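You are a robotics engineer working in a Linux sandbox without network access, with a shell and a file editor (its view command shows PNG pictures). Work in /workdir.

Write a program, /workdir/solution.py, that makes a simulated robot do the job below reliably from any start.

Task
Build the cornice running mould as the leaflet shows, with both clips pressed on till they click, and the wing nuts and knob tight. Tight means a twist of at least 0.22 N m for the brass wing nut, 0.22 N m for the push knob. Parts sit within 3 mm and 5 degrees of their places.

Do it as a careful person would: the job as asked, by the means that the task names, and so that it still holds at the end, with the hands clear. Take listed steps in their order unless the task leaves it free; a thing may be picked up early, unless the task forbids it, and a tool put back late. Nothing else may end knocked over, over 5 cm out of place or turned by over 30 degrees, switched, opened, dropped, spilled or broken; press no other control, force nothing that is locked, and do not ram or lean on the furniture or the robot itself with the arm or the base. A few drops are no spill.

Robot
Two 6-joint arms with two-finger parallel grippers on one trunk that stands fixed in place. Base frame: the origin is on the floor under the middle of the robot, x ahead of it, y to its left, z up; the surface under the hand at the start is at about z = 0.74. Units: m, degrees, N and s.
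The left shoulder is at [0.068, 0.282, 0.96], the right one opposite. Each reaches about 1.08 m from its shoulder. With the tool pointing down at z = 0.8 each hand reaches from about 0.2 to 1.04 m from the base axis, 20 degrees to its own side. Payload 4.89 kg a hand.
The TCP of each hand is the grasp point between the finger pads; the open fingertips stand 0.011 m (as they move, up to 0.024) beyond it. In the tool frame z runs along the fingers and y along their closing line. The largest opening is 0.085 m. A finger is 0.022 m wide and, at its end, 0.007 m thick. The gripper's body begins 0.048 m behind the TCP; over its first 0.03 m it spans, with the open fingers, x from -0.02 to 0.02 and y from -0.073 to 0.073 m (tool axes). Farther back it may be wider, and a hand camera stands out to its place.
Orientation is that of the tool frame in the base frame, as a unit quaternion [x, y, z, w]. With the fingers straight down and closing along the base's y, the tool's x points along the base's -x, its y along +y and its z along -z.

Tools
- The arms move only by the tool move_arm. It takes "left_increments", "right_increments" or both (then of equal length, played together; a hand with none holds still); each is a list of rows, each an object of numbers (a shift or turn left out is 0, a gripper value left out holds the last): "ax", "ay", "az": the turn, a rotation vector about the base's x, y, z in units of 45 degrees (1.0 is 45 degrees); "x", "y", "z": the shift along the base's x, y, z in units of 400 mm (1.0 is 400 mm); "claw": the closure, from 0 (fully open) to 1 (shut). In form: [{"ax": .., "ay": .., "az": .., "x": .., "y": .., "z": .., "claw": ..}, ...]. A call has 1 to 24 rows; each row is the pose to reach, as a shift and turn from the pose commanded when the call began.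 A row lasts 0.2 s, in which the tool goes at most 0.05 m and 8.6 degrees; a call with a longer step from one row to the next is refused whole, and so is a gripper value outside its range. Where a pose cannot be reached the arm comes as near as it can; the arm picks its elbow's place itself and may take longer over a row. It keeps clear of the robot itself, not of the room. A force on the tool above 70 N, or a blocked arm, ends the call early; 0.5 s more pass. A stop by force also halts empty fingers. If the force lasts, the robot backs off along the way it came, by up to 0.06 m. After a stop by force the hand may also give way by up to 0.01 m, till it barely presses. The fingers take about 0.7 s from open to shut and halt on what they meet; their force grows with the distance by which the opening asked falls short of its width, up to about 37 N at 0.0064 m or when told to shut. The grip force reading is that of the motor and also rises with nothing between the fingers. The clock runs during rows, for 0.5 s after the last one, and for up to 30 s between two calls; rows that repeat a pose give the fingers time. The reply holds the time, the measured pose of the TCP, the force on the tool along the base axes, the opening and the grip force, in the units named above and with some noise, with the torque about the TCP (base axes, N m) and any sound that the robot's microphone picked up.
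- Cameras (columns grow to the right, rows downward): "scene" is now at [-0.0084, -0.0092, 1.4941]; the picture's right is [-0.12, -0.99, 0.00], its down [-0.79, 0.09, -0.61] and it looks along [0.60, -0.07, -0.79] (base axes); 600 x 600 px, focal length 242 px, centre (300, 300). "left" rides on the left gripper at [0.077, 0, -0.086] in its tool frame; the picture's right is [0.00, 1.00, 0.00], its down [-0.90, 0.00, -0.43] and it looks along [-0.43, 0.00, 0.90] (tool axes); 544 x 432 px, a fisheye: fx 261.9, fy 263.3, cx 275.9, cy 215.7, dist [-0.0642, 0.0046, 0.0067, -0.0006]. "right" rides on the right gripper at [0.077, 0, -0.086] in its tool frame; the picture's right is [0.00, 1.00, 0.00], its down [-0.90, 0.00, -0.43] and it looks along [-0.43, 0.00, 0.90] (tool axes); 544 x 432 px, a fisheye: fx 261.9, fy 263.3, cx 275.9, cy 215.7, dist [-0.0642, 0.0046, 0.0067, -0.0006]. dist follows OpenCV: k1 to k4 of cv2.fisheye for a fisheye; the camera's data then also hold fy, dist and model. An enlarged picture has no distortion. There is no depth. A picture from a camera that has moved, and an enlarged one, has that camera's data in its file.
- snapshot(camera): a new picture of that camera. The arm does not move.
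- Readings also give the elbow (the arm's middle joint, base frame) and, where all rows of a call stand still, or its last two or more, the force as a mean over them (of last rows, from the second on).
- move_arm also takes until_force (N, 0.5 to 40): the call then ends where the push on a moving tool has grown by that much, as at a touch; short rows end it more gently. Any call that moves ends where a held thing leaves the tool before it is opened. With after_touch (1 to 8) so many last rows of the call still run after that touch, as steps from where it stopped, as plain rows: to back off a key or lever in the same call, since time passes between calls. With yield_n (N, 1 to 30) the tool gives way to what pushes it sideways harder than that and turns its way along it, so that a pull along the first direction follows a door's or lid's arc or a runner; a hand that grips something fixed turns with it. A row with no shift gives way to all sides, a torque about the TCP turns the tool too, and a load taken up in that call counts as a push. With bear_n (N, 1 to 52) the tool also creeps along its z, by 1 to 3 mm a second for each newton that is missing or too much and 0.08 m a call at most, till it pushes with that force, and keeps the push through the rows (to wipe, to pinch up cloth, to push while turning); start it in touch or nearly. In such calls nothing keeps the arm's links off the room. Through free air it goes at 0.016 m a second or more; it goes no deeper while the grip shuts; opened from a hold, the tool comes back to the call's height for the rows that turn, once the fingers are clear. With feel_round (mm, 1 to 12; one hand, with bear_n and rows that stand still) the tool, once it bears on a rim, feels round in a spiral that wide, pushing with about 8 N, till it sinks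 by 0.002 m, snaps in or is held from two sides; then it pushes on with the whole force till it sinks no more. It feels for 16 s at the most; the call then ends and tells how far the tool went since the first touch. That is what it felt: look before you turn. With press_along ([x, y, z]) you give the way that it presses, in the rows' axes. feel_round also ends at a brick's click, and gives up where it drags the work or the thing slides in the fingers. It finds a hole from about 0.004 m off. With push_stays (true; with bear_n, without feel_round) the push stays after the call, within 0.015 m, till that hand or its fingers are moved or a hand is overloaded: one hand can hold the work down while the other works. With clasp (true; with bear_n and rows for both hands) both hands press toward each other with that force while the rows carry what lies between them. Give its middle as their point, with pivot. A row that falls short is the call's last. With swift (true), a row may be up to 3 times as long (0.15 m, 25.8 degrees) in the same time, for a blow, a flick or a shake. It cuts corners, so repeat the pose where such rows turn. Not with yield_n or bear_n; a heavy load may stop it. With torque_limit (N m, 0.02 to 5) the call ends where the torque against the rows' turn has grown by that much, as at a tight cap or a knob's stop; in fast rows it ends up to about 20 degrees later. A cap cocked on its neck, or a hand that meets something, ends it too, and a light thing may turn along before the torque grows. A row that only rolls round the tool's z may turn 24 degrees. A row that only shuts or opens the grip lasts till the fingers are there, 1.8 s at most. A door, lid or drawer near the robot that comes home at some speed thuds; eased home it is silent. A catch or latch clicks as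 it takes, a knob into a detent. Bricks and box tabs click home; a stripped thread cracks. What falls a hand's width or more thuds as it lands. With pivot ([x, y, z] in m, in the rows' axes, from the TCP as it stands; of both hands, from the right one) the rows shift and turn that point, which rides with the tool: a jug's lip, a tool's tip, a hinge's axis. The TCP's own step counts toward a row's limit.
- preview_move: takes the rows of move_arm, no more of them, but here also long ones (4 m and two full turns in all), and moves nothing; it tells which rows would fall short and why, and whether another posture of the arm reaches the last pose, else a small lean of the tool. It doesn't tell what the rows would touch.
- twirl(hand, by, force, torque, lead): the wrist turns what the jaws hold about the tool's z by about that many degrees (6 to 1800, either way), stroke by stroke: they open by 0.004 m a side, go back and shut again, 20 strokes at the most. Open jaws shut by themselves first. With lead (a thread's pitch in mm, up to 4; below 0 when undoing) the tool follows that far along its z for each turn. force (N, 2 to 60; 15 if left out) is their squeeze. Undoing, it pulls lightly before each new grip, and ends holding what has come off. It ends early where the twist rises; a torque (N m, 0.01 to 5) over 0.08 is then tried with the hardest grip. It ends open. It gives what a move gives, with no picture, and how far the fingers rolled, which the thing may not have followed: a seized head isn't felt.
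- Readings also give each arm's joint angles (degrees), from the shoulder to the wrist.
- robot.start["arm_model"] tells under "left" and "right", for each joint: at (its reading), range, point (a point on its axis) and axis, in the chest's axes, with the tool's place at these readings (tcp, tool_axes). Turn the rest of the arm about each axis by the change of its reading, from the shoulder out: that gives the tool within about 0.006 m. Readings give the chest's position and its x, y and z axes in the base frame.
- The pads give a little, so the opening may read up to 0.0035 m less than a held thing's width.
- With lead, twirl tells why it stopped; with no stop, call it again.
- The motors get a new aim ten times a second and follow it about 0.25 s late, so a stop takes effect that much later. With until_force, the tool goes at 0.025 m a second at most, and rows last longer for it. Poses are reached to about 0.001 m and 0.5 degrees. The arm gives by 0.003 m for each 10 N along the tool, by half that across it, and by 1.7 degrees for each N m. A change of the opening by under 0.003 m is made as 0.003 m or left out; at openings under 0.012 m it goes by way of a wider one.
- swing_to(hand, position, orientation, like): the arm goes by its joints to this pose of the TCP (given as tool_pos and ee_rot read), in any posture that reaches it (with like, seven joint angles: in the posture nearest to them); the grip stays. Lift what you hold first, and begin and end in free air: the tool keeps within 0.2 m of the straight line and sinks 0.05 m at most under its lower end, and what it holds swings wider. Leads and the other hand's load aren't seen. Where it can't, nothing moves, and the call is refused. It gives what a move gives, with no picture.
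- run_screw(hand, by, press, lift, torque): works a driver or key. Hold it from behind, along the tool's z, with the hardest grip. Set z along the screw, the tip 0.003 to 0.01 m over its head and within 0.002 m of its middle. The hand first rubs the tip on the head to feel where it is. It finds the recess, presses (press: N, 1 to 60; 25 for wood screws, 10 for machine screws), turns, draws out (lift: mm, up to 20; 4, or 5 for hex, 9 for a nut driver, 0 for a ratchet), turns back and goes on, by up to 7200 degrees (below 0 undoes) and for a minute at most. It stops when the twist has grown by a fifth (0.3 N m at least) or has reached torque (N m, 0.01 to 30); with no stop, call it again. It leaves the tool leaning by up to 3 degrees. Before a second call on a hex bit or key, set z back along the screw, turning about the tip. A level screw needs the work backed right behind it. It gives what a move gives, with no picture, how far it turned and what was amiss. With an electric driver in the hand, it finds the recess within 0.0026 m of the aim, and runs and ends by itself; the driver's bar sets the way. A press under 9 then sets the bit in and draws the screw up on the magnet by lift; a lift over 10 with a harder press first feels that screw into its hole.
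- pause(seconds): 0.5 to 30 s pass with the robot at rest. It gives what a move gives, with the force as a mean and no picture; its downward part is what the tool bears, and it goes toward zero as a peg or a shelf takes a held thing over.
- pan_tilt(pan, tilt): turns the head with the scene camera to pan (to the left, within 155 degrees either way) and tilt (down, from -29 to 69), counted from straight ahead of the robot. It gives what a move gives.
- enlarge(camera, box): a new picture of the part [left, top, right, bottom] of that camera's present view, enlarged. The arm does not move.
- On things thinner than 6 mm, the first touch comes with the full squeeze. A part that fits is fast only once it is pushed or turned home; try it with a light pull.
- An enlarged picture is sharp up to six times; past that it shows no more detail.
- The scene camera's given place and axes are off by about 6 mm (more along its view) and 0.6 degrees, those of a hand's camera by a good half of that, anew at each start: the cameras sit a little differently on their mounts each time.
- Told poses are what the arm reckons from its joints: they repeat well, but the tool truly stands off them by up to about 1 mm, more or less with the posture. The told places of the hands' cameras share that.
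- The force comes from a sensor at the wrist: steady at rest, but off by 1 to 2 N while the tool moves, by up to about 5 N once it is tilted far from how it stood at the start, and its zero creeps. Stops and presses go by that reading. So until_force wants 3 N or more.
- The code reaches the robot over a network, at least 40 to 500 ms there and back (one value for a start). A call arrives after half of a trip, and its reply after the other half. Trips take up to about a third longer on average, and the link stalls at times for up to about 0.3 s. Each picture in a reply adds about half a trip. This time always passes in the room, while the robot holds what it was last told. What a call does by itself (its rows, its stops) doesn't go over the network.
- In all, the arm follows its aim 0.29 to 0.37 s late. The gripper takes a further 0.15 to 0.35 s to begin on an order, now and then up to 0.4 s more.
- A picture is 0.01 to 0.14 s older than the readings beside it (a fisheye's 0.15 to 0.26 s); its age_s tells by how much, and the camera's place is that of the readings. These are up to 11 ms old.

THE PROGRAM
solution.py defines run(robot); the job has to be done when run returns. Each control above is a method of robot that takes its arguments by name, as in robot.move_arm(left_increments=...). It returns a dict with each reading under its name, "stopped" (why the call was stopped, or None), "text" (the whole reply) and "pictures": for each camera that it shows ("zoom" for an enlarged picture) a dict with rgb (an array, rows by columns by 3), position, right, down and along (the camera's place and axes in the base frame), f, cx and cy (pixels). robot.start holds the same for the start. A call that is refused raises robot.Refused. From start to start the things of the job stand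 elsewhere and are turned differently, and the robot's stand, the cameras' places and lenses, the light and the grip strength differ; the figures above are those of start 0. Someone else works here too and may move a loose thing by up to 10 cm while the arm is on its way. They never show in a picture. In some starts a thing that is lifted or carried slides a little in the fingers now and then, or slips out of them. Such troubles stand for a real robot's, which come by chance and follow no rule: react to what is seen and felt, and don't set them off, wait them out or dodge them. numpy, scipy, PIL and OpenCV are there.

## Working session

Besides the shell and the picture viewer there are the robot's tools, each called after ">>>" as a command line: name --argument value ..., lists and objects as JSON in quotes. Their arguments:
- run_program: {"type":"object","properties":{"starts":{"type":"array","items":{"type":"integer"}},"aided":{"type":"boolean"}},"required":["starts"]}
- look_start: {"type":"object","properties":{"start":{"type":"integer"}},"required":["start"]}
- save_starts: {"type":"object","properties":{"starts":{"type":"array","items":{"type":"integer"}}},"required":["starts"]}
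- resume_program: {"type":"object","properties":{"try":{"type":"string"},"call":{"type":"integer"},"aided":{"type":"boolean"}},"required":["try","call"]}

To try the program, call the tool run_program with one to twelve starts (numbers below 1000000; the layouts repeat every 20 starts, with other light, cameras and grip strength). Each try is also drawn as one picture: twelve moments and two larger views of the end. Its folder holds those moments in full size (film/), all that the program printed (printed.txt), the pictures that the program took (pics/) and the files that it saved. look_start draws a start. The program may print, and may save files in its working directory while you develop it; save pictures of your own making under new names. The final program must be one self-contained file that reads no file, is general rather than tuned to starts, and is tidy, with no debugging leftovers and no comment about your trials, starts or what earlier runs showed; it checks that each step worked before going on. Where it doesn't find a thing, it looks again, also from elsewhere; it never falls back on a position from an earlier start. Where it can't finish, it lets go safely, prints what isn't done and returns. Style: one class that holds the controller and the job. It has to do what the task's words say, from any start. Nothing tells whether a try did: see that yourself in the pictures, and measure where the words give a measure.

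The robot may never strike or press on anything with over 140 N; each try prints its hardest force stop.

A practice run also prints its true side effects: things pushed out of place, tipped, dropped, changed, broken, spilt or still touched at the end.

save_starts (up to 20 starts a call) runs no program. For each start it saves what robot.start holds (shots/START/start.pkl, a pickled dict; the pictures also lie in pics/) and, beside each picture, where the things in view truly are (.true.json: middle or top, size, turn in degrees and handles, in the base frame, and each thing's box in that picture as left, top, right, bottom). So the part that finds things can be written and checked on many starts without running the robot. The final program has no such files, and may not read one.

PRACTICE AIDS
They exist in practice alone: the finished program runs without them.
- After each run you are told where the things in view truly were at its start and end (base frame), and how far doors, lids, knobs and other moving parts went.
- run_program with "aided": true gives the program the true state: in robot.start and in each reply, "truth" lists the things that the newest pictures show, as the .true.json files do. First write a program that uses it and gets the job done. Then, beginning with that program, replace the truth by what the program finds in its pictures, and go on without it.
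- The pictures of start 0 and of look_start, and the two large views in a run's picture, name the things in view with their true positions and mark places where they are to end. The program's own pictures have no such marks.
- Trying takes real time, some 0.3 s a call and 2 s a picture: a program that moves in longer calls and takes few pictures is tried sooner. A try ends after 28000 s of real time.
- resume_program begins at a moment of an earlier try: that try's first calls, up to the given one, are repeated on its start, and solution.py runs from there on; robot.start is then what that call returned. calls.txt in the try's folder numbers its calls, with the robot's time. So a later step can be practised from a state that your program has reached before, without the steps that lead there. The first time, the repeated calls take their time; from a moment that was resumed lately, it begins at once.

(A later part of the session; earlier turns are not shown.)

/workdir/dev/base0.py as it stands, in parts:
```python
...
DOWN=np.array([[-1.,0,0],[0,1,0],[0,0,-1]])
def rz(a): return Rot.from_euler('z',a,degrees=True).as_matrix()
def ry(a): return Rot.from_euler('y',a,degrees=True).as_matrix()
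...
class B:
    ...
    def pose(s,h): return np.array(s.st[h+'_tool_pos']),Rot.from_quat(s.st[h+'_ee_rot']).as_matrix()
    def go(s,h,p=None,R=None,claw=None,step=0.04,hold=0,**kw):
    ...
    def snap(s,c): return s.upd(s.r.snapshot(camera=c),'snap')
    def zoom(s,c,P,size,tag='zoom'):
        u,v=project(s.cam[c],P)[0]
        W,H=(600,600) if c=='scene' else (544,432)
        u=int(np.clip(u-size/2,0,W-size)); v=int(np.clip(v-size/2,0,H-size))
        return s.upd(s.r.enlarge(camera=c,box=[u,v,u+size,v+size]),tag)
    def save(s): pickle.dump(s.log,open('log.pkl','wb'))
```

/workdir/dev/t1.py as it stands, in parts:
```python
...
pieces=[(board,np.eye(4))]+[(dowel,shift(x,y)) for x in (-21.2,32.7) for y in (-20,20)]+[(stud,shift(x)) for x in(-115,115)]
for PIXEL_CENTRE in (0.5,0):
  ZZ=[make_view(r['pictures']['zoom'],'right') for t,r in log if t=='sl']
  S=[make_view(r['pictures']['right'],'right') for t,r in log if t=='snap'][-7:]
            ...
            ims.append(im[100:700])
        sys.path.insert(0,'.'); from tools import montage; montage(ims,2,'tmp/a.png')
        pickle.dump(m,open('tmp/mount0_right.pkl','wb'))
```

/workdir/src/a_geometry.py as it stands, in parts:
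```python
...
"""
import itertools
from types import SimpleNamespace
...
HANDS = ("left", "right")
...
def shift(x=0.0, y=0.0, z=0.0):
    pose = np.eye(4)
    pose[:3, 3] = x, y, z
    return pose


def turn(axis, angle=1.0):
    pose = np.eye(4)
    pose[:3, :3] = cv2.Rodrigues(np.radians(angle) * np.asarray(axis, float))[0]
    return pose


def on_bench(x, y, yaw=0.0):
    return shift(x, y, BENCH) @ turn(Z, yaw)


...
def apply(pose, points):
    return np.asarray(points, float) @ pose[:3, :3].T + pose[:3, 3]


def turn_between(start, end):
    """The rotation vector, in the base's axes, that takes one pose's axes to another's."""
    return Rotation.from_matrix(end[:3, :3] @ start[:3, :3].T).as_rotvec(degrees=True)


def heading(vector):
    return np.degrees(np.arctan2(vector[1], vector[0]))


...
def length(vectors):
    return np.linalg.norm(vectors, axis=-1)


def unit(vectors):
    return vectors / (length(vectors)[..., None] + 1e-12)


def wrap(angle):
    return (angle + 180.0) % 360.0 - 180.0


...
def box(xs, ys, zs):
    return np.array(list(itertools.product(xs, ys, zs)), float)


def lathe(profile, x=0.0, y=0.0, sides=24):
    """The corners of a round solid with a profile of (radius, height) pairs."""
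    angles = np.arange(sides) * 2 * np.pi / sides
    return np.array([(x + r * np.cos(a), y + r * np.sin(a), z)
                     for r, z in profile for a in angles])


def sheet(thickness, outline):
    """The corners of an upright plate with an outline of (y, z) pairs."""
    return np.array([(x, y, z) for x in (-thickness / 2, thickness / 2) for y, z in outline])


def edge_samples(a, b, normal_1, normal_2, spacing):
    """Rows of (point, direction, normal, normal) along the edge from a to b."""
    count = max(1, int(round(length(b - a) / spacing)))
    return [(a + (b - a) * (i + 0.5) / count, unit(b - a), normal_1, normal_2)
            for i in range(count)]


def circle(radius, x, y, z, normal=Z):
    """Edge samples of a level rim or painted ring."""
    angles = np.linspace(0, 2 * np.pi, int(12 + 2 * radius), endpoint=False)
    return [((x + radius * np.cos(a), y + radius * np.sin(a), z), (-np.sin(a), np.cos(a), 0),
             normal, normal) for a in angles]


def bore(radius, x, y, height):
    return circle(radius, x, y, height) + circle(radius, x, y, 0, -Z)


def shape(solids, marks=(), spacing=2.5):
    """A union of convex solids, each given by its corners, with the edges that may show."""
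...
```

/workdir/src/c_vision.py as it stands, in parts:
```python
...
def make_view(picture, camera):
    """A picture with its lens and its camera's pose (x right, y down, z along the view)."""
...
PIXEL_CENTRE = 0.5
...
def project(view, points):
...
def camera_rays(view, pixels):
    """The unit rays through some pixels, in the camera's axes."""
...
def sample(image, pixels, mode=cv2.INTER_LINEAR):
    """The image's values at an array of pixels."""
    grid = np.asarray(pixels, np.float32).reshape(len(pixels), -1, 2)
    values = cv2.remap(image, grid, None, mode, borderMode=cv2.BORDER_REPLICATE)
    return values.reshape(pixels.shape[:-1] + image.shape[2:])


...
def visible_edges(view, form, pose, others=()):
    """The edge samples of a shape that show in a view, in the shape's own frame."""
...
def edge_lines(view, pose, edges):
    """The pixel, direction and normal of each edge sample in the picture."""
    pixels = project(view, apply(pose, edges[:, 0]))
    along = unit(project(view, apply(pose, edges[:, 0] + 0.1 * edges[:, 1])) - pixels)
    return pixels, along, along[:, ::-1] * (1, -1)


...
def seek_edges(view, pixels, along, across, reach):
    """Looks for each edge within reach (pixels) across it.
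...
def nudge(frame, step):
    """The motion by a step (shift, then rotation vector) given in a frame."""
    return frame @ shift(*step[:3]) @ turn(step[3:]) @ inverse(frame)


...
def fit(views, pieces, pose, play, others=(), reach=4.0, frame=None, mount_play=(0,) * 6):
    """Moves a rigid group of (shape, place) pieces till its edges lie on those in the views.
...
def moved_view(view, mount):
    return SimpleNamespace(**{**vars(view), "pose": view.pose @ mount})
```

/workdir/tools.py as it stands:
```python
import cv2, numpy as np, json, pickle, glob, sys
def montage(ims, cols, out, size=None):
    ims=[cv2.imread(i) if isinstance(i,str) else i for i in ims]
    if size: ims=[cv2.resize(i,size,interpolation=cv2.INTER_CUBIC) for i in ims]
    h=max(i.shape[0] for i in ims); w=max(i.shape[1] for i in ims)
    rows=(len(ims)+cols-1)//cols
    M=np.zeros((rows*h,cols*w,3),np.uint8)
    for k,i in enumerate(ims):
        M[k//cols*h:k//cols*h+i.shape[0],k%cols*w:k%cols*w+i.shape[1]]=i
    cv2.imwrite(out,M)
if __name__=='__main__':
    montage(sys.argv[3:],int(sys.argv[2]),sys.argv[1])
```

```bash
cd /workdir; cat > dev/t2.py <<'EOF'
exec(open('dev/t1.py').read().split('for PIXEL_CENTRE')[0])
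from scipy.optimize import least_squares
ZZ=[make_view(r['pictures']['zoom'],'right') for t,r in log if t=='sl']
S=[make_view(r['pictures']['right'],'right') for t,r in log if t=='snap'][-7:]
for i in (0,2,3,5):
  for j in range(3):
    z=ZZ[3*i+j]; s=S[i]
    g=np.stack(np.meshgrid(np.arange(544),np.arange(544)),-1)
    P=z.pose[:3,3]+camera_rays(z,g)@z.pose[:3,:3].T*250
    uv=project(s,P); w=sample(s.rgb,uv,cv2.INTER_CUBIC).mean(2).astype('f')
    a=cv2.GaussianBlur(z.rgb.mean(2),(0,0),3)
    _,M=cv2.findTransformECC(a,w,np.eye(2,3,dtype='f'),cv2.MOTION_TRANSLATION)
    print(i,j,uv[272,272],M[:,2]*262/z.focal[0],end=' | ')
  print()
for nm,V in (('fish',S),('zoom',ZZ)):
    r=fit(V,pieces,on_bench(294,14,108),[3,3,3,0,0,1],mount_play=[5,5,6,.6,.6,.6],reach=14)
    V=[moved_view(v,r.mount) for v in V]; k=len(V)//7; obs=[]; poses=[]
    for i in range(7):
        q=fit(V[i*k:i*k+k],pieces,r.pose,[3,3,3,1,1,1],reach=2); poses.append(q.pose)
        for v in V[i*k:i*k+k]:
            for j,(f,p) in enumerate(pieces):
                e=visible_edges(v,f,q.pose@p,[(g,q.pose@h) for g,h in pieces])
                if not len(e): continue
                px,al,ac=edge_lines(v,q.pose@p,e); pl,off,cl=seek_edges(v,px,al,ac,1.5*k)
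                ok=cl>0.7; obs.append((i,v,j,e[ok,0],(px+off[:,None]*ac)[ok],ac[ok]))
    names='f len wid bot disc dL dR dy dr dh sx sr sh'.split()
    def res(x):
        g=dict(zip(names,x[42:])); out=[x[:42]*0.1]
        for i,v,j,P,uv,ac in obs:
            P=P.copy()
            if j==0:
                d=P[:,2]>20.05; c=np.sign(P[d,:1])*[115,0]; P[d,:2]+=unit(P[d,:2]-c)*g['disc']+c/115*g['sx']
                P[~d,0]*=1+g['len']/280; P[~d,1]*=1+g['wid']/75; P[P[:,2]<0.1,2]+=g['bot']
            elif j<5: P[:,:2]*=1+g['dr']/4; P[:,2]+=(P[:,2]-20)/30*g['dh']; P[:,0]+=g['dL' if j<3 else 'dR']; P[:,1]+=g['dy']*np.sign(pieces[j][1][1,3])
            else: P[:,:2]*=1+g['sr']/3.8; P[:,2]+=(P[:,2]-20)/101*g['sh']; P[:,0]+=g['sx']*(1 if j==6 else -1)
            q=project(v,apply(poses[i]@nudge(np.eye(4),x[6*i:6*i+6])@pieces[j][1],P)); q=v.centre+(q-v.centre)*(1+g['f']/100)
            out.append(((q-uv)*ac).sum(1))
        out.append([g['sx']*300]*50)
        return np.concatenate(out)
    o=least_squares(res,np.zeros(42+len(names)),loss='cauchy',f_scale=0.4)
    print(nm,{n:round(float(v),2) for n,v in zip(names,o.x[42:])},np.median(abs(o.fun)))
    for i in range(7):
        p=poses[i]@nudge(np.eye(4),o.x[6*i:6*i+6]); print('  ',apply(p,[0,0,20]),turn_between(r.pose,p))
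EOF
python3 dev/t2.py
```

```text
0 0 [273.41 215.67] [-0.05 -0.21] | 0 1 [402.23 215.78] [ 0.23 -0.07] | 0 2 [145.48 215.85] [ 0.04 -0.09] | 
2 0 [275.59 213.5 ] [0.1  0.01] | 2 1 [152.5  229.32] [-0.04 -0.08] | 2 2 [398.78 228.18] [ 0.22 -0.12] | 
3 0 [274.46 215.59] [-0.04 -0.1 ] | 3 1 [171.02 238.74] [-0.17 -0.06] | 3 2 [376.96 238.69] [ 0.03 -0.1 ] | 
5 0 [274.56 214.56] [-0.24 -0.12] | 5 1 [397.8  230.55] [ 0.   -0.03] | 5 2 [151.38 229.45] [-0.17 -0.04] | 
fish {'f': -0.48, 'len': -0.96, 'wid': -0.45, 'bot': 0.93, 'disc': -0.28, 'dL': -0.11, 'dR': 0.06, 'dy': -0.0, 'dr': -0.3, 'dh': 0.19, 'sx': 0.0, 'sr': -0.01, 'sh': -0.09} 0.20105412916994994
   [293.23  13.61 763.28] [0.1  0.06 0.04]
   [293.53  13.   762.33] [ 0.06 -0.12 -0.03]
   [294.13  13.99 762.64] [ 0.01 -0.12 -0.01]
   [295.13  14.59 762.31] [-0.25  0.46  0.06]
   [293.09  13.51 760.28] [1.12 0.35 0.04]
   [292.31  13.08 762.68] [0.1  0.3  0.14]
   [293.07  14.26 762.72] [0.08 0.31 0.01]
zoom {'f': -0.2, 'len': -1.18, 'wid': -0.59, 'bot': 0.28, 'disc': -0.09, 'dL': -0.25, 'dR': -0.06, 'dy': -0.01, 'dr': 0.01, 'dh': 0.15, 'sx': 0.0, 'sr': 0.17, 'sh': -0.32} 0.210674530747933
   [293.31  13.75 762.53] [-0.27  0.05  0.06]
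   [293.39  13.49 761.83] [0.02 0.05 0.02]
   [293.45  13.86 761.86] [-0.04 -0.06  0.04]
   [294.33  14.45 762.18] [-0.2  -0.19  0.04]
   [293.42  13.1  762.45] [-0.12  0.07  0.02]
   [292.95  13.42 761.9 ] [-0.07  0.13  0.02]
   [293.29  14.09 762.24] [0.02 0.09 0.04]
```

```bash
cd /workdir
cat dev/base0.py - > solution.py <<'EOF'
def run(robot):
    b=B(robot)
    T=robot.start['truth']
    for h,s in (('left',1),):
        p0,_=b.pose(h)
        for x in (0.22,0.26,0.3,0.35,0.5,0.65):
            ys=np.arange(0.5,-0.55,-0.05)*s
            line=''
            for y in ys:
                d=(np.array([x,y,0.765])-p0)/0.4
                r=robot.preview_move(**{h+'_increments':[dict(x=d[0],y=d[1],z=d[2]+0.4),dict(x=d[0],y=d[1],z=d[2])]})
                line+='X' if 'short' in r['text'] else '.'
            print(h,x,line)
    print(r['text'])
    b.go('left',[0.45,0.06,1.05],rz(-90)@ry(-64.5)@DOWN)
    for i,z,dy in ((12,0.766,0),(14,0.787,-180),(10,0.774,90)):
        t=T[i]; x,y,_=t['centre']; R=rz(t['yaw']+dy)@DOWN
        b.go('right',[x,y,0.88],R,claw=0.35)
        b.go('right',[x,y,z],R,step=0.02)
        r=b.go('right',claw=1,hold=3); print(r['right_opening'])
        b.snap('right')
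        b.go('right',[x,-0.14,0.9],R)
        for yaw in (0,-90):
            b.go('right',[0.45,-0.14,1.04],rz(yaw)@DOWN,hold=1)
            b.snap('left'); b.zoom('left',[0.45,-0.14,1.025],80,'side')
        b.go('right',[x,-0.14,0.9],R)
        b.go('right',[x,y,0.85],R)
        b.go('right',[x,y,z],R,step=0.02)
        b.go('right',claw=0.35,hold=3)
        b.go('right',[x,y,0.88],R)
    b.save()
EOF
```

```text
(no output)
```

>>> run_program --starts '[0]' --aided true

```text
start 0: the program ran to its end; ended at 129 s after 175 calls; force stops 0; side effects: none; picture: runs/007_start0/film.png
truly, at the start (base frame, m): mould slipper middle [0.294, 0.014, 0.8], turned 108.0 degrees; cheek block middle [0.273, -0.335, 0.76], turned 43.0 degrees; cheek block middle [0.621, -0.211, 0.76], turned -87.0 degrees; mould stock middle [0.435, 0.21, 0.811], turned -90.0 degrees; zinc cornice profile middle [0.435, 0.27, 0.794], turned -90.0 degrees; packing piece middle [0.37, 0.33, 0.805], turned -90.0 degrees; red pillar middle [0.469, 0.115, 0.751], turned -89.0 degrees; brace middle [0.528, -0.132, 0.745], turned -91.0 degrees; green pillar middle [0.411, -0.312, 0.777], turned 41.0 degrees; brace middle [0.408, 0.037, 0.745], turned -87.0 degrees; saddle clip middle [0.594, 0.039, 0.751], turned -83.0 degrees; saddle clip middle [0.49, 0.066, 0.751], turned -89.0 degrees; brass wing nut middle [0.52, -0.294, 0.75], turned -23.0 degrees; brass wing nut middle [0.497, -0.378, 0.75], turned -128.0 degrees; push knob middle [0.587, -0.036, 0.763], turned 154.0 degrees; running mould leaflet middle [0.764, 0.042, 0.873], turned -87.0 degrees
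truly, at the end (base frame, m): mould slipper middle [0.294, 0.014, 0.8], turned 108.0 degrees; cheek block middle [0.273, -0.335, 0.76], turned 43.0 degrees; cheek block middle [0.621, -0.211, 0.76], turned -87.0 degrees; mould stock middle [0.435, 0.21, 0.811], turned -90.0 degrees; zinc cornice profile middle [0.435, 0.27, 0.794], turned -90.0 degrees; packing piece middle [0.37, 0.33, 0.805], turned -90.0 degrees; red pillar middle [0.469, 0.115, 0.751], turned -89.0 degrees; brace middle [0.528, -0.132, 0.745], turned -91.0 degrees; green pillar middle [0.411, -0.312, 0.777], turned 41.0 degrees; brace middle [0.408, 0.037, 0.745], turned -87.0 degrees; saddle clip middle [0.622, 0.103, 0.751], turned -79.0 degrees; saddle clip middle [0.49, 0.066, 0.751], turned -89.0 degrees; brass wing nut middle [0.52, -0.294, 0.75], turned -24.0 degrees; brass wing nut middle [0.497, -0.378, 0.75], turned -128.0 degrees; push knob middle [0.586, -0.036, 0.763], turned 154.0 degrees; running mould leaflet middle [0.764, 0.042, 0.873], turned -87.0 degrees
left 0.22 XXXXXXX........XXXXXX
left 0.26 XXXXXX..............X
left 0.3 XXXXX...............X
left 0.35 ...................XX
left 0.5 ...............XXXXXX
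left 0.65 ..............XXXXXXX
left hand would fall short: row 1, 2 (row 1: the arm would meet the other arm; short by 0.317 m and 0.0 degrees; no clear posture reaches the last pose from here)
0.016
0.0379
0.0
```

```bash
cd /workdir; python3 - <<'EOF'
import sys; sys.path.insert(0,'dev')
from base0 import *
from tools import *
log=pickle.load(open('runs/007_start0/log.pkl','rb'))
out=[]
Z=[r['pictures']['zoom'] for t,r in log if t=='side'][:3]
for k,z in enumerate(Z):
    xs=np.arange(-0.03,0.03,0.000125); zs=np.arange(0.005,-0.055,-0.000125); st=40
    X,ZZ=np.meshgrid(xs,zs); P=np.stack([X+0.45,np.full_like(X,-0.14),ZZ+1.04],-1).reshape(-1,3)
    uv=project(z,P).reshape(*X.shape,2).astype('f')
    M=cv2.remap(z['rgb'],uv[...,0],uv[...,1],cv2.INTER_CUBIC)
    M=np.ascontiguousarray((255*(M[...,::-1]/255)**0.7).astype('u1'))
    for i in np.arange(0,len(xs),st).astype(int): M[::6,i]=(0,255,0); cv2.putText(M,str(round(xs[i]*1000)),(i,12),0,0.4,(255,255,255))
    for i in np.arange(0,len(zs),st).astype(int): M[i,::6]=(0,255,0); cv2.putText(M,str(round(zs[i]*1000)),(0,i),0,0.4,(255,255,255))
    out.append(M)
out+=[cv2.resize(r['pictures']['right']['rgb'][150:390,156:396,::-1],(480,480)) for t,r in log if t=='snap' and 'right' in r['pictures']]
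montage(out,3,'tmp/a.png')
EOF
```

```text
(no output)
```

View /workdir/tmp/a.png

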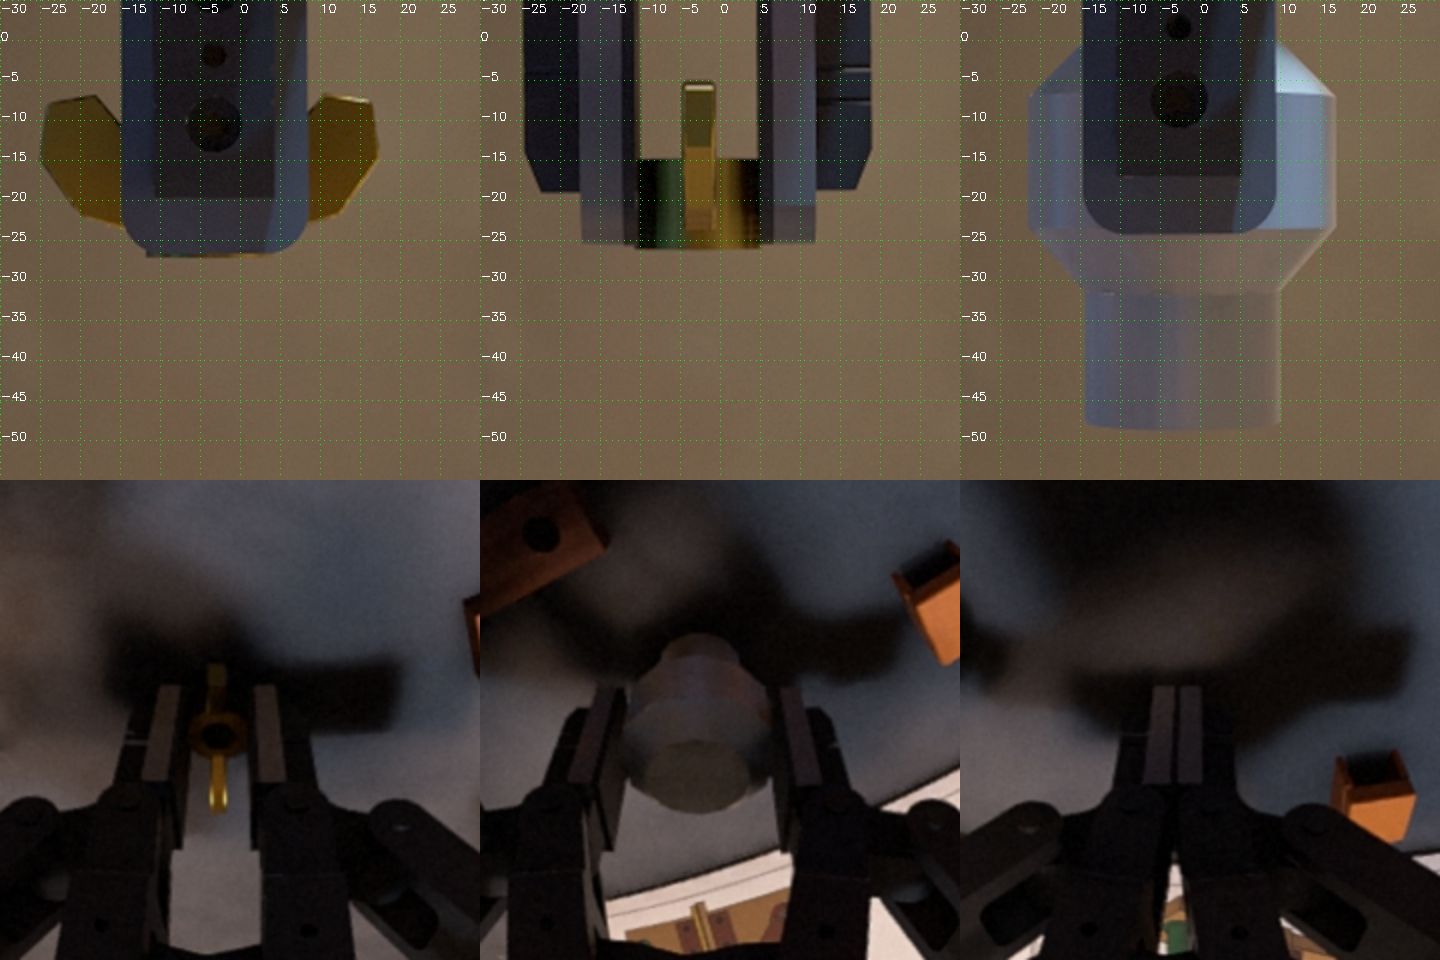

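```bash
cd /workdir
cat > src/b_parts.py <<'EOF'


# ---------------------------------------------------------------------------- the kit

STUD_X, STUD_Y = 115.0, 115.0
DOWEL_X = (-21.4, 32.75)
PLATE_TOP = 85.0


def peg(x, y, bottom, top):
    return lathe([(4, bottom), (4, top - 2.5), (2.6, top)], x, y, sides=16)


def notched(thickness, near, far, top):
    """The part of a plate that straddles the slipper."""
    legs = [[(end, 8), (39.2 * side, 8), (37.7 * side, 11), (37.7 * side, 20), (end, 20)]
            for side, end in ((-1, near), (1, far))]
    body = [(near, 20), (far, 20), (far, top), (near, top)]
    return [sheet(thickness, outline) for outline in (body, *legs)]


def arch(thickness, underside):
    """The part of a plate that reaches out from the slipper, over an underside of (y, z)."""
    return [sheet(thickness, [(a, low), (b, next_low), (b, PLATE_TOP), (a, PLATE_TOP)])
            for (a, low), (b, next_low) in zip(underside, underside[1:]) if b > a]


def clip_marks():
    """The rims of the two orange patches on the stock."""
    top = PLATE_TOP + 0.1
    return [row for y in (61, 77, 160, 176)
            for row in edge_samples(np.array([-5, y, top]), np.array([5, y, top]), Z, Z, 1.5)]


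WING = [(6, 2.5), (16, 5), (21, 12), (20, 19), (14.3, 20), (6, 10.5)]
SHAPES = {
    "slipper": shape(
        [box((-139.5, 139.5), (-37.25, 37.25), (0, 20)), peg(-STUD_X, 0, 20.1, 111),
         peg(STUD_X, 0, 20.1, 121), *(peg(x, y, 20.1, 50) for x in DOWEL_X for y in (-20, 20))],
        circle(17.9, -STUD_X, 0, 20.1) + circle(17.9, STUD_X, 0, 20.1), spacing=4),
    "cheek block": shape([box((-15, 15), (-32, 32), (0, 40))],
                         bore(4.5, 0, -20, 40) + bore(4.5, 0, 20, 40)),
    "stock": shape(
        notched(12, -55, 49, PLATE_TOP) + [peg(0, STUD_Y, PLATE_TOP + 0.1, 119)]
        + arch(12, [(49, 57), (74.5, 54.5), (165, 12), (165, 0), (185, 0)]), clip_marks(), 4),
    "zinc profile": shape(
        notched(2.4, -55, 51.5, PLATE_TOP)
        + arch(2.4, [(51.5, 52), (65, 52), (65, 46), (80, 45.5), (116, 22.5), (131, 21.5),
                     (131, 16), (148, 12), (155, 4), (165, 4), (165, 0), (185, 0)]), spacing=4),
    "packing piece": shape(notched(8, -52, 52, 98), spacing=3),
    "clip": shape([box((-10.2, 10.2), (-10.7, 10.7), (16, 21.8)),
                   box((-10.2, -7.9), (-10.7, 10.7), (0, 16)),
                   box((7.9, 10.2), (-10.7, 10.7), (0, 16))], spacing=1.5),
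    "red pillar": shape([lathe([(12, 0), (12, 65)], sides=32)], bore(4.5, 0, 0, 65)),
    "green pillar": shape([lathe([(12, 0), (12, 75)], sides=32)], bore(4.5, 0, 0, 75)),
    "brace": shape([box((-94.3, 94.3), (-12, 12), (0, 10))],
                   bore(5.1, -81.3, 0, 10) + bore(5.1, 81.3, 0, 10), spacing=3.5),
    "wing nut": shape([lathe([(8, 0), (8, 11)], sides=32),
                       *(apply(turn(Z, angle), sheet(4, WING)) for angle in (90, -90))],
                      bore(4.3, 0, 0, 11), spacing=1.5),
    "knob": shape([lathe([(12, 17), (19, 24.5), (19, 40.5), (12, 47)], sides=12),
                   lathe([(12, 0), (12, 17)], sides=24)], circle(4.3, 0, 0, 0, -Z), spacing=2),
}


# ---------------------------------------------------------------------------- the hand and arm

FULL_OPENING = 85.3
CAMERA_PLACE = np.array([77.0, 0.0, -86.0])


def fingertip(opening):
    """How far the fingertips stand beyond the TCP."""
    return float(np.interp(opening, (0, 10, 21, 32, 43, 54, 64, 75, 85),
                           (24.0, 24.4, 24.3, 23.6, 22.2, 20.2, 17.8, 14.6, 11.0)))


def hand_solids(opening):
    """The gripper and its camera as convex solids in the tool's frame; the pads come first."""
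    half, tip = opening / 2, fingertip(opening)
    elbow = 63 + opening / 8
    finger = [box((-11, 11), (half, half + 7), (tip - 38, tip)),
              box((-8, 8), (half + 7, half + 13.5), (tip - 42, tip - 6.5)),
              box((-18, 18), (half + 1, half + 30), (tip - 55, tip - 39)),
              np.vstack([box((-18, 18), (half + 1, half + 30), (tip - 55,)),
                         box((-18, 18), (6, elbow), (-62, -90))])]
    return [solid * (1, side, 1) for solid in finger for side in (-1, 1)] + [
        box((-20, 20), (-35, 35), (-90, -48)), lathe([(30, -80), (40, -97), (40, -190)], sides=8),
        box((-56, -30), (-18, 18), (-126, -82)), box((38, 97), (-15, 15), (-128, -84))]


@functools.lru_cache(None)
def hand_cover(opening):
    """What of the hand its own camera sees."""
    return shape(hand_solids(opening)[:-1], spacing=50)


@functools.lru_cache(None)
def hand_points(opening):
    """Points all over the hand's surface."""
    points = []
    for corners in hand_solids(opening):
        faces = ConvexHull(corners).equations
        grid = box(*(np.linspace(low, high, int((high - low) / 6) + 2)
                     for low, high in zip(corners.min(0), corners.max(0))))
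        depth = (grid @ faces[:, :3].T + faces[:, 3]).max(1)
        points += [corners, grid[(depth < 0.1) & (depth > -4)]]
    return np.vstack(points)


def make_arm(model, chest):
    """The six moving joints of an arm, in the base frame."""
    moving = [i for i, (low, high) in enumerate(model["range"]) if high > low]
    tool = shift(*1000 * np.array(model["tcp"]))
    tool[:3, :3] = Rotation.from_matrix(np.array(model["tool_axes"]).T).as_matrix()
    return SimpleNamespace(
        moving=moving, tool=chest @ tool, at=np.array(model["at"])[moving],
        limits=np.array(model["range"])[moving],
        points=apply(chest, 1000 * np.array(model["point"])[moving]),
        axes=np.array(model["axis"])[moving] @ chest[:3, :3].T)


def forward(arm, angles):
    """The tool's pose, and a point and the axis of each joint."""
    chain, points, axes = np.eye(4), [], []
    for point, axis, angle in zip(arm.points, arm.axes, angles - arm.at):
        points.append(apply(chain, point))
        axes.append(chain[:3, :3] @ axis)
        chain = chain @ shift(*point) @ turn(axis, angle) @ shift(*-point)
    return chain @ arm.tool, np.array(points), np.array(axes)


def solve_arm(arm, goal, angles=None):
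    """The joint angles that reach a pose from the given ones, or None if it is out of reach."""
    fresh = angles is None
    if fresh:
        swing = heading(goal[:3, 3] - arm.points[0]) - heading(arm.tool[:3, 3] - arm.points[0])
        angles = arm.at + np.eye(6)[0] * swing * arm.axes[0, 2]
    for _ in range(30):
        tool, points, axes = forward(arm, angles)
        miss = np.concatenate([goal[:3, 3] - tool[:3, 3], 4 * turn_between(tool, goal)])
        if length(miss) < 0.5:
            angles = np.append(angles[:5], wrap(angles[5])) if fresh else angles
            within = (angles > arm.limits[:, 0] + 3) & (angles < arm.limits[:, 1] - 3)
            return angles if within.all() else None
        rates = np.hstack([np.radians(np.cross(axes, tool[:3, 3] - points)), 4 * axes]).T
        step = np.linalg.solve(rates.T @ rates + 0.02 * np.eye(6), rates.T @ miss)
        angles = angles + step * min(1, 30 / abs(step).max())
    return None
EOF
sed -i 's/^import itertools/import functools\nimport itertools/' src/a_geometry.py
cat > dev/collect.py <<'EOF'

import pickle
class C:
    def __init__(s,robot):
        s.r=robot; s.st=robot.start; s.log=[]
        chest=shift(*1000*np.array(s.st['chest position']))
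        s.arms={h:make_arm(s.st['arm_model'][h],chest) for h in HANDS}
    def tool(s,h):
        p=shift(*1000*np.array(s.st[h+'_tool_pos'])); p[:3,:3]=Rotation.from_quat(s.st[h+'_ee_rot']).as_matrix(); return p
    def go(s,h,goal,opening=None):
        a=s.tool(h); d=goal[:3,3]-a[:3,3]; w=turn_between(a,goal); n=int(max(length(d)/48,length(w)/8.4))+1
        rows=[dict(zip(['x','y','z','ax','ay','az'],map(float,[*d*k/n/400,*w*k/n/45]))) for k in list(range(1,n+1))+[n]][:24]
        if opening is not None:
            for r in rows: r['claw']=1-opening/85.3
        s.st=s.r.move_arm(**{h+'_increments':rows})
        e=length(s.tool(h)[:3,3]-goal[:3,3])
        if e>3 or s.st['stopped']: print('short',h,goal[:3,3],e,s.st['stopped'])
    def snap(s,h,tag):
        r=s.r.snapshot(camera=h); s.log.append((tag,h,r['pictures'][h],r.get('truth'),s.tool(h),s.st[h+'_opening']*1000))
def run(robot):
    c=C(robot); T=robot.start['truth']
    c.log.append(('start','scene',robot.start['pictures']['scene'],T,None,None))
    pickle.dump(robot.start['arm_model'],open('arm.pkl','wb'))
    park={'left':shift(430,620,1080)@DOWN,'right':shift(430,-620,1080)@DOWN}
    for h in HANDS: c.go(h,park[h])
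    robot.pan_tilt(pan=0,tilt=60)
    r=robot.snapshot(camera='scene'); c.log.append(('scene','scene',r['pictures']['scene'],r.get('truth'),None,None))
    v=make_view(r['pictures']['scene'],'scene')
    for y in (300,0,-300):
        px=project(v,box((190,740),(y-230,y+230),(740,))); lo,hi=px.min(0),px.max(0); m=(lo+hi)/2; w=(hi-lo).max()/2
        r=robot.enlarge(camera='scene',box=[int(x) for x in (*(m-w),*(m+w))]); c.log.append(('zoom','scene',r['pictures']['zoom'],r.get('truth'),None,None))
    for h,s in (('left',1),('right',-1)):
        for x,y in ((400,330),(360,110),(540,110)): c.go(h,shift(x,y*s,1000)@DOWN); c.snap(h,'survey')
        for t in T:
            if t['name'] in('cheek block','red pillar','green pillar','brace','saddle clip','brass wing nut','push knob'):
                p=1000*np.array(t['centre'])
                hh='left' if p[1]>0 else 'right'
                if length((p-c.arms[hh].points[0])[:2])<330: hh='left' if hh=='right' else 'right'
                if hh!=h: continue
                yaw=t['yaw']+(90 if t['name'] in('cheek block','saddle clip') else 0); yaw=(yaw+90)%180-90
                c.go(h,shift(420,0,940)@DOWN)
                c.go(h,shift(p[0],p[1],910)@turn(Z,yaw)@DOWN,45); c.snap(h,t['name'])
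        c.go(h,shift(450,0,1000)@DOWN)
        c.go(h,park[h])
    pickle.dump(c.log,open('log.pkl','wb'))
EOF
cat src/[abc]_*.py dev/collect.py > solution.py; time python3 -c "
exec(open('solution.py').read())
d=pickle.load(open('shots/0/start.pkl','rb')); print(d.keys())
arm=make_arm(d['arm_model']['right'],shift(0,0,960))
import time;t=time.time();print(solve_arm(arm,shift(335,27.4,927)@turn(Z,198)@DOWN),time.time()-t)
print({k:len(v.edges) for k,v in SHAPES.items()},len(hand_points(40)),len(hand_cover(40).edges))"
```

```text
dict_keys(['stopped', 'text', 'clock', 'left_tool_pos', 'left_ee_rot', 'left_wrist_force', 'left_moment', 'left_opening', 'left_grip_force', 'left_joint angles', 'left_elbow', 'right_tool_pos', 'right_ee_rot', 'right_wrist_force', 'right_moment', 'right_opening', 'right_grip_force', 'right_joint angles', 'right_elbow', 'chest position', 'chest axes', 'head pan, tilt', 'pictures', 'arm_model'])
[  43.63670814   10.32056647  111.90060154  122.22254399   90.00273047
 -154.35304884] 0.0020821094512939453
{'slipper': 2054, 'cheek block': 300, 'stock': 614, 'zinc profile': 378, 'packing piece': 296, 'clip': 244, 'red pillar': 938, 'green pillar': 1066, 'brace': 344, 'wing nut': 434, 'knob': 680} 3594 120
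real	0m0.450s
user	0m0.652s
sys	0m0.044s
```

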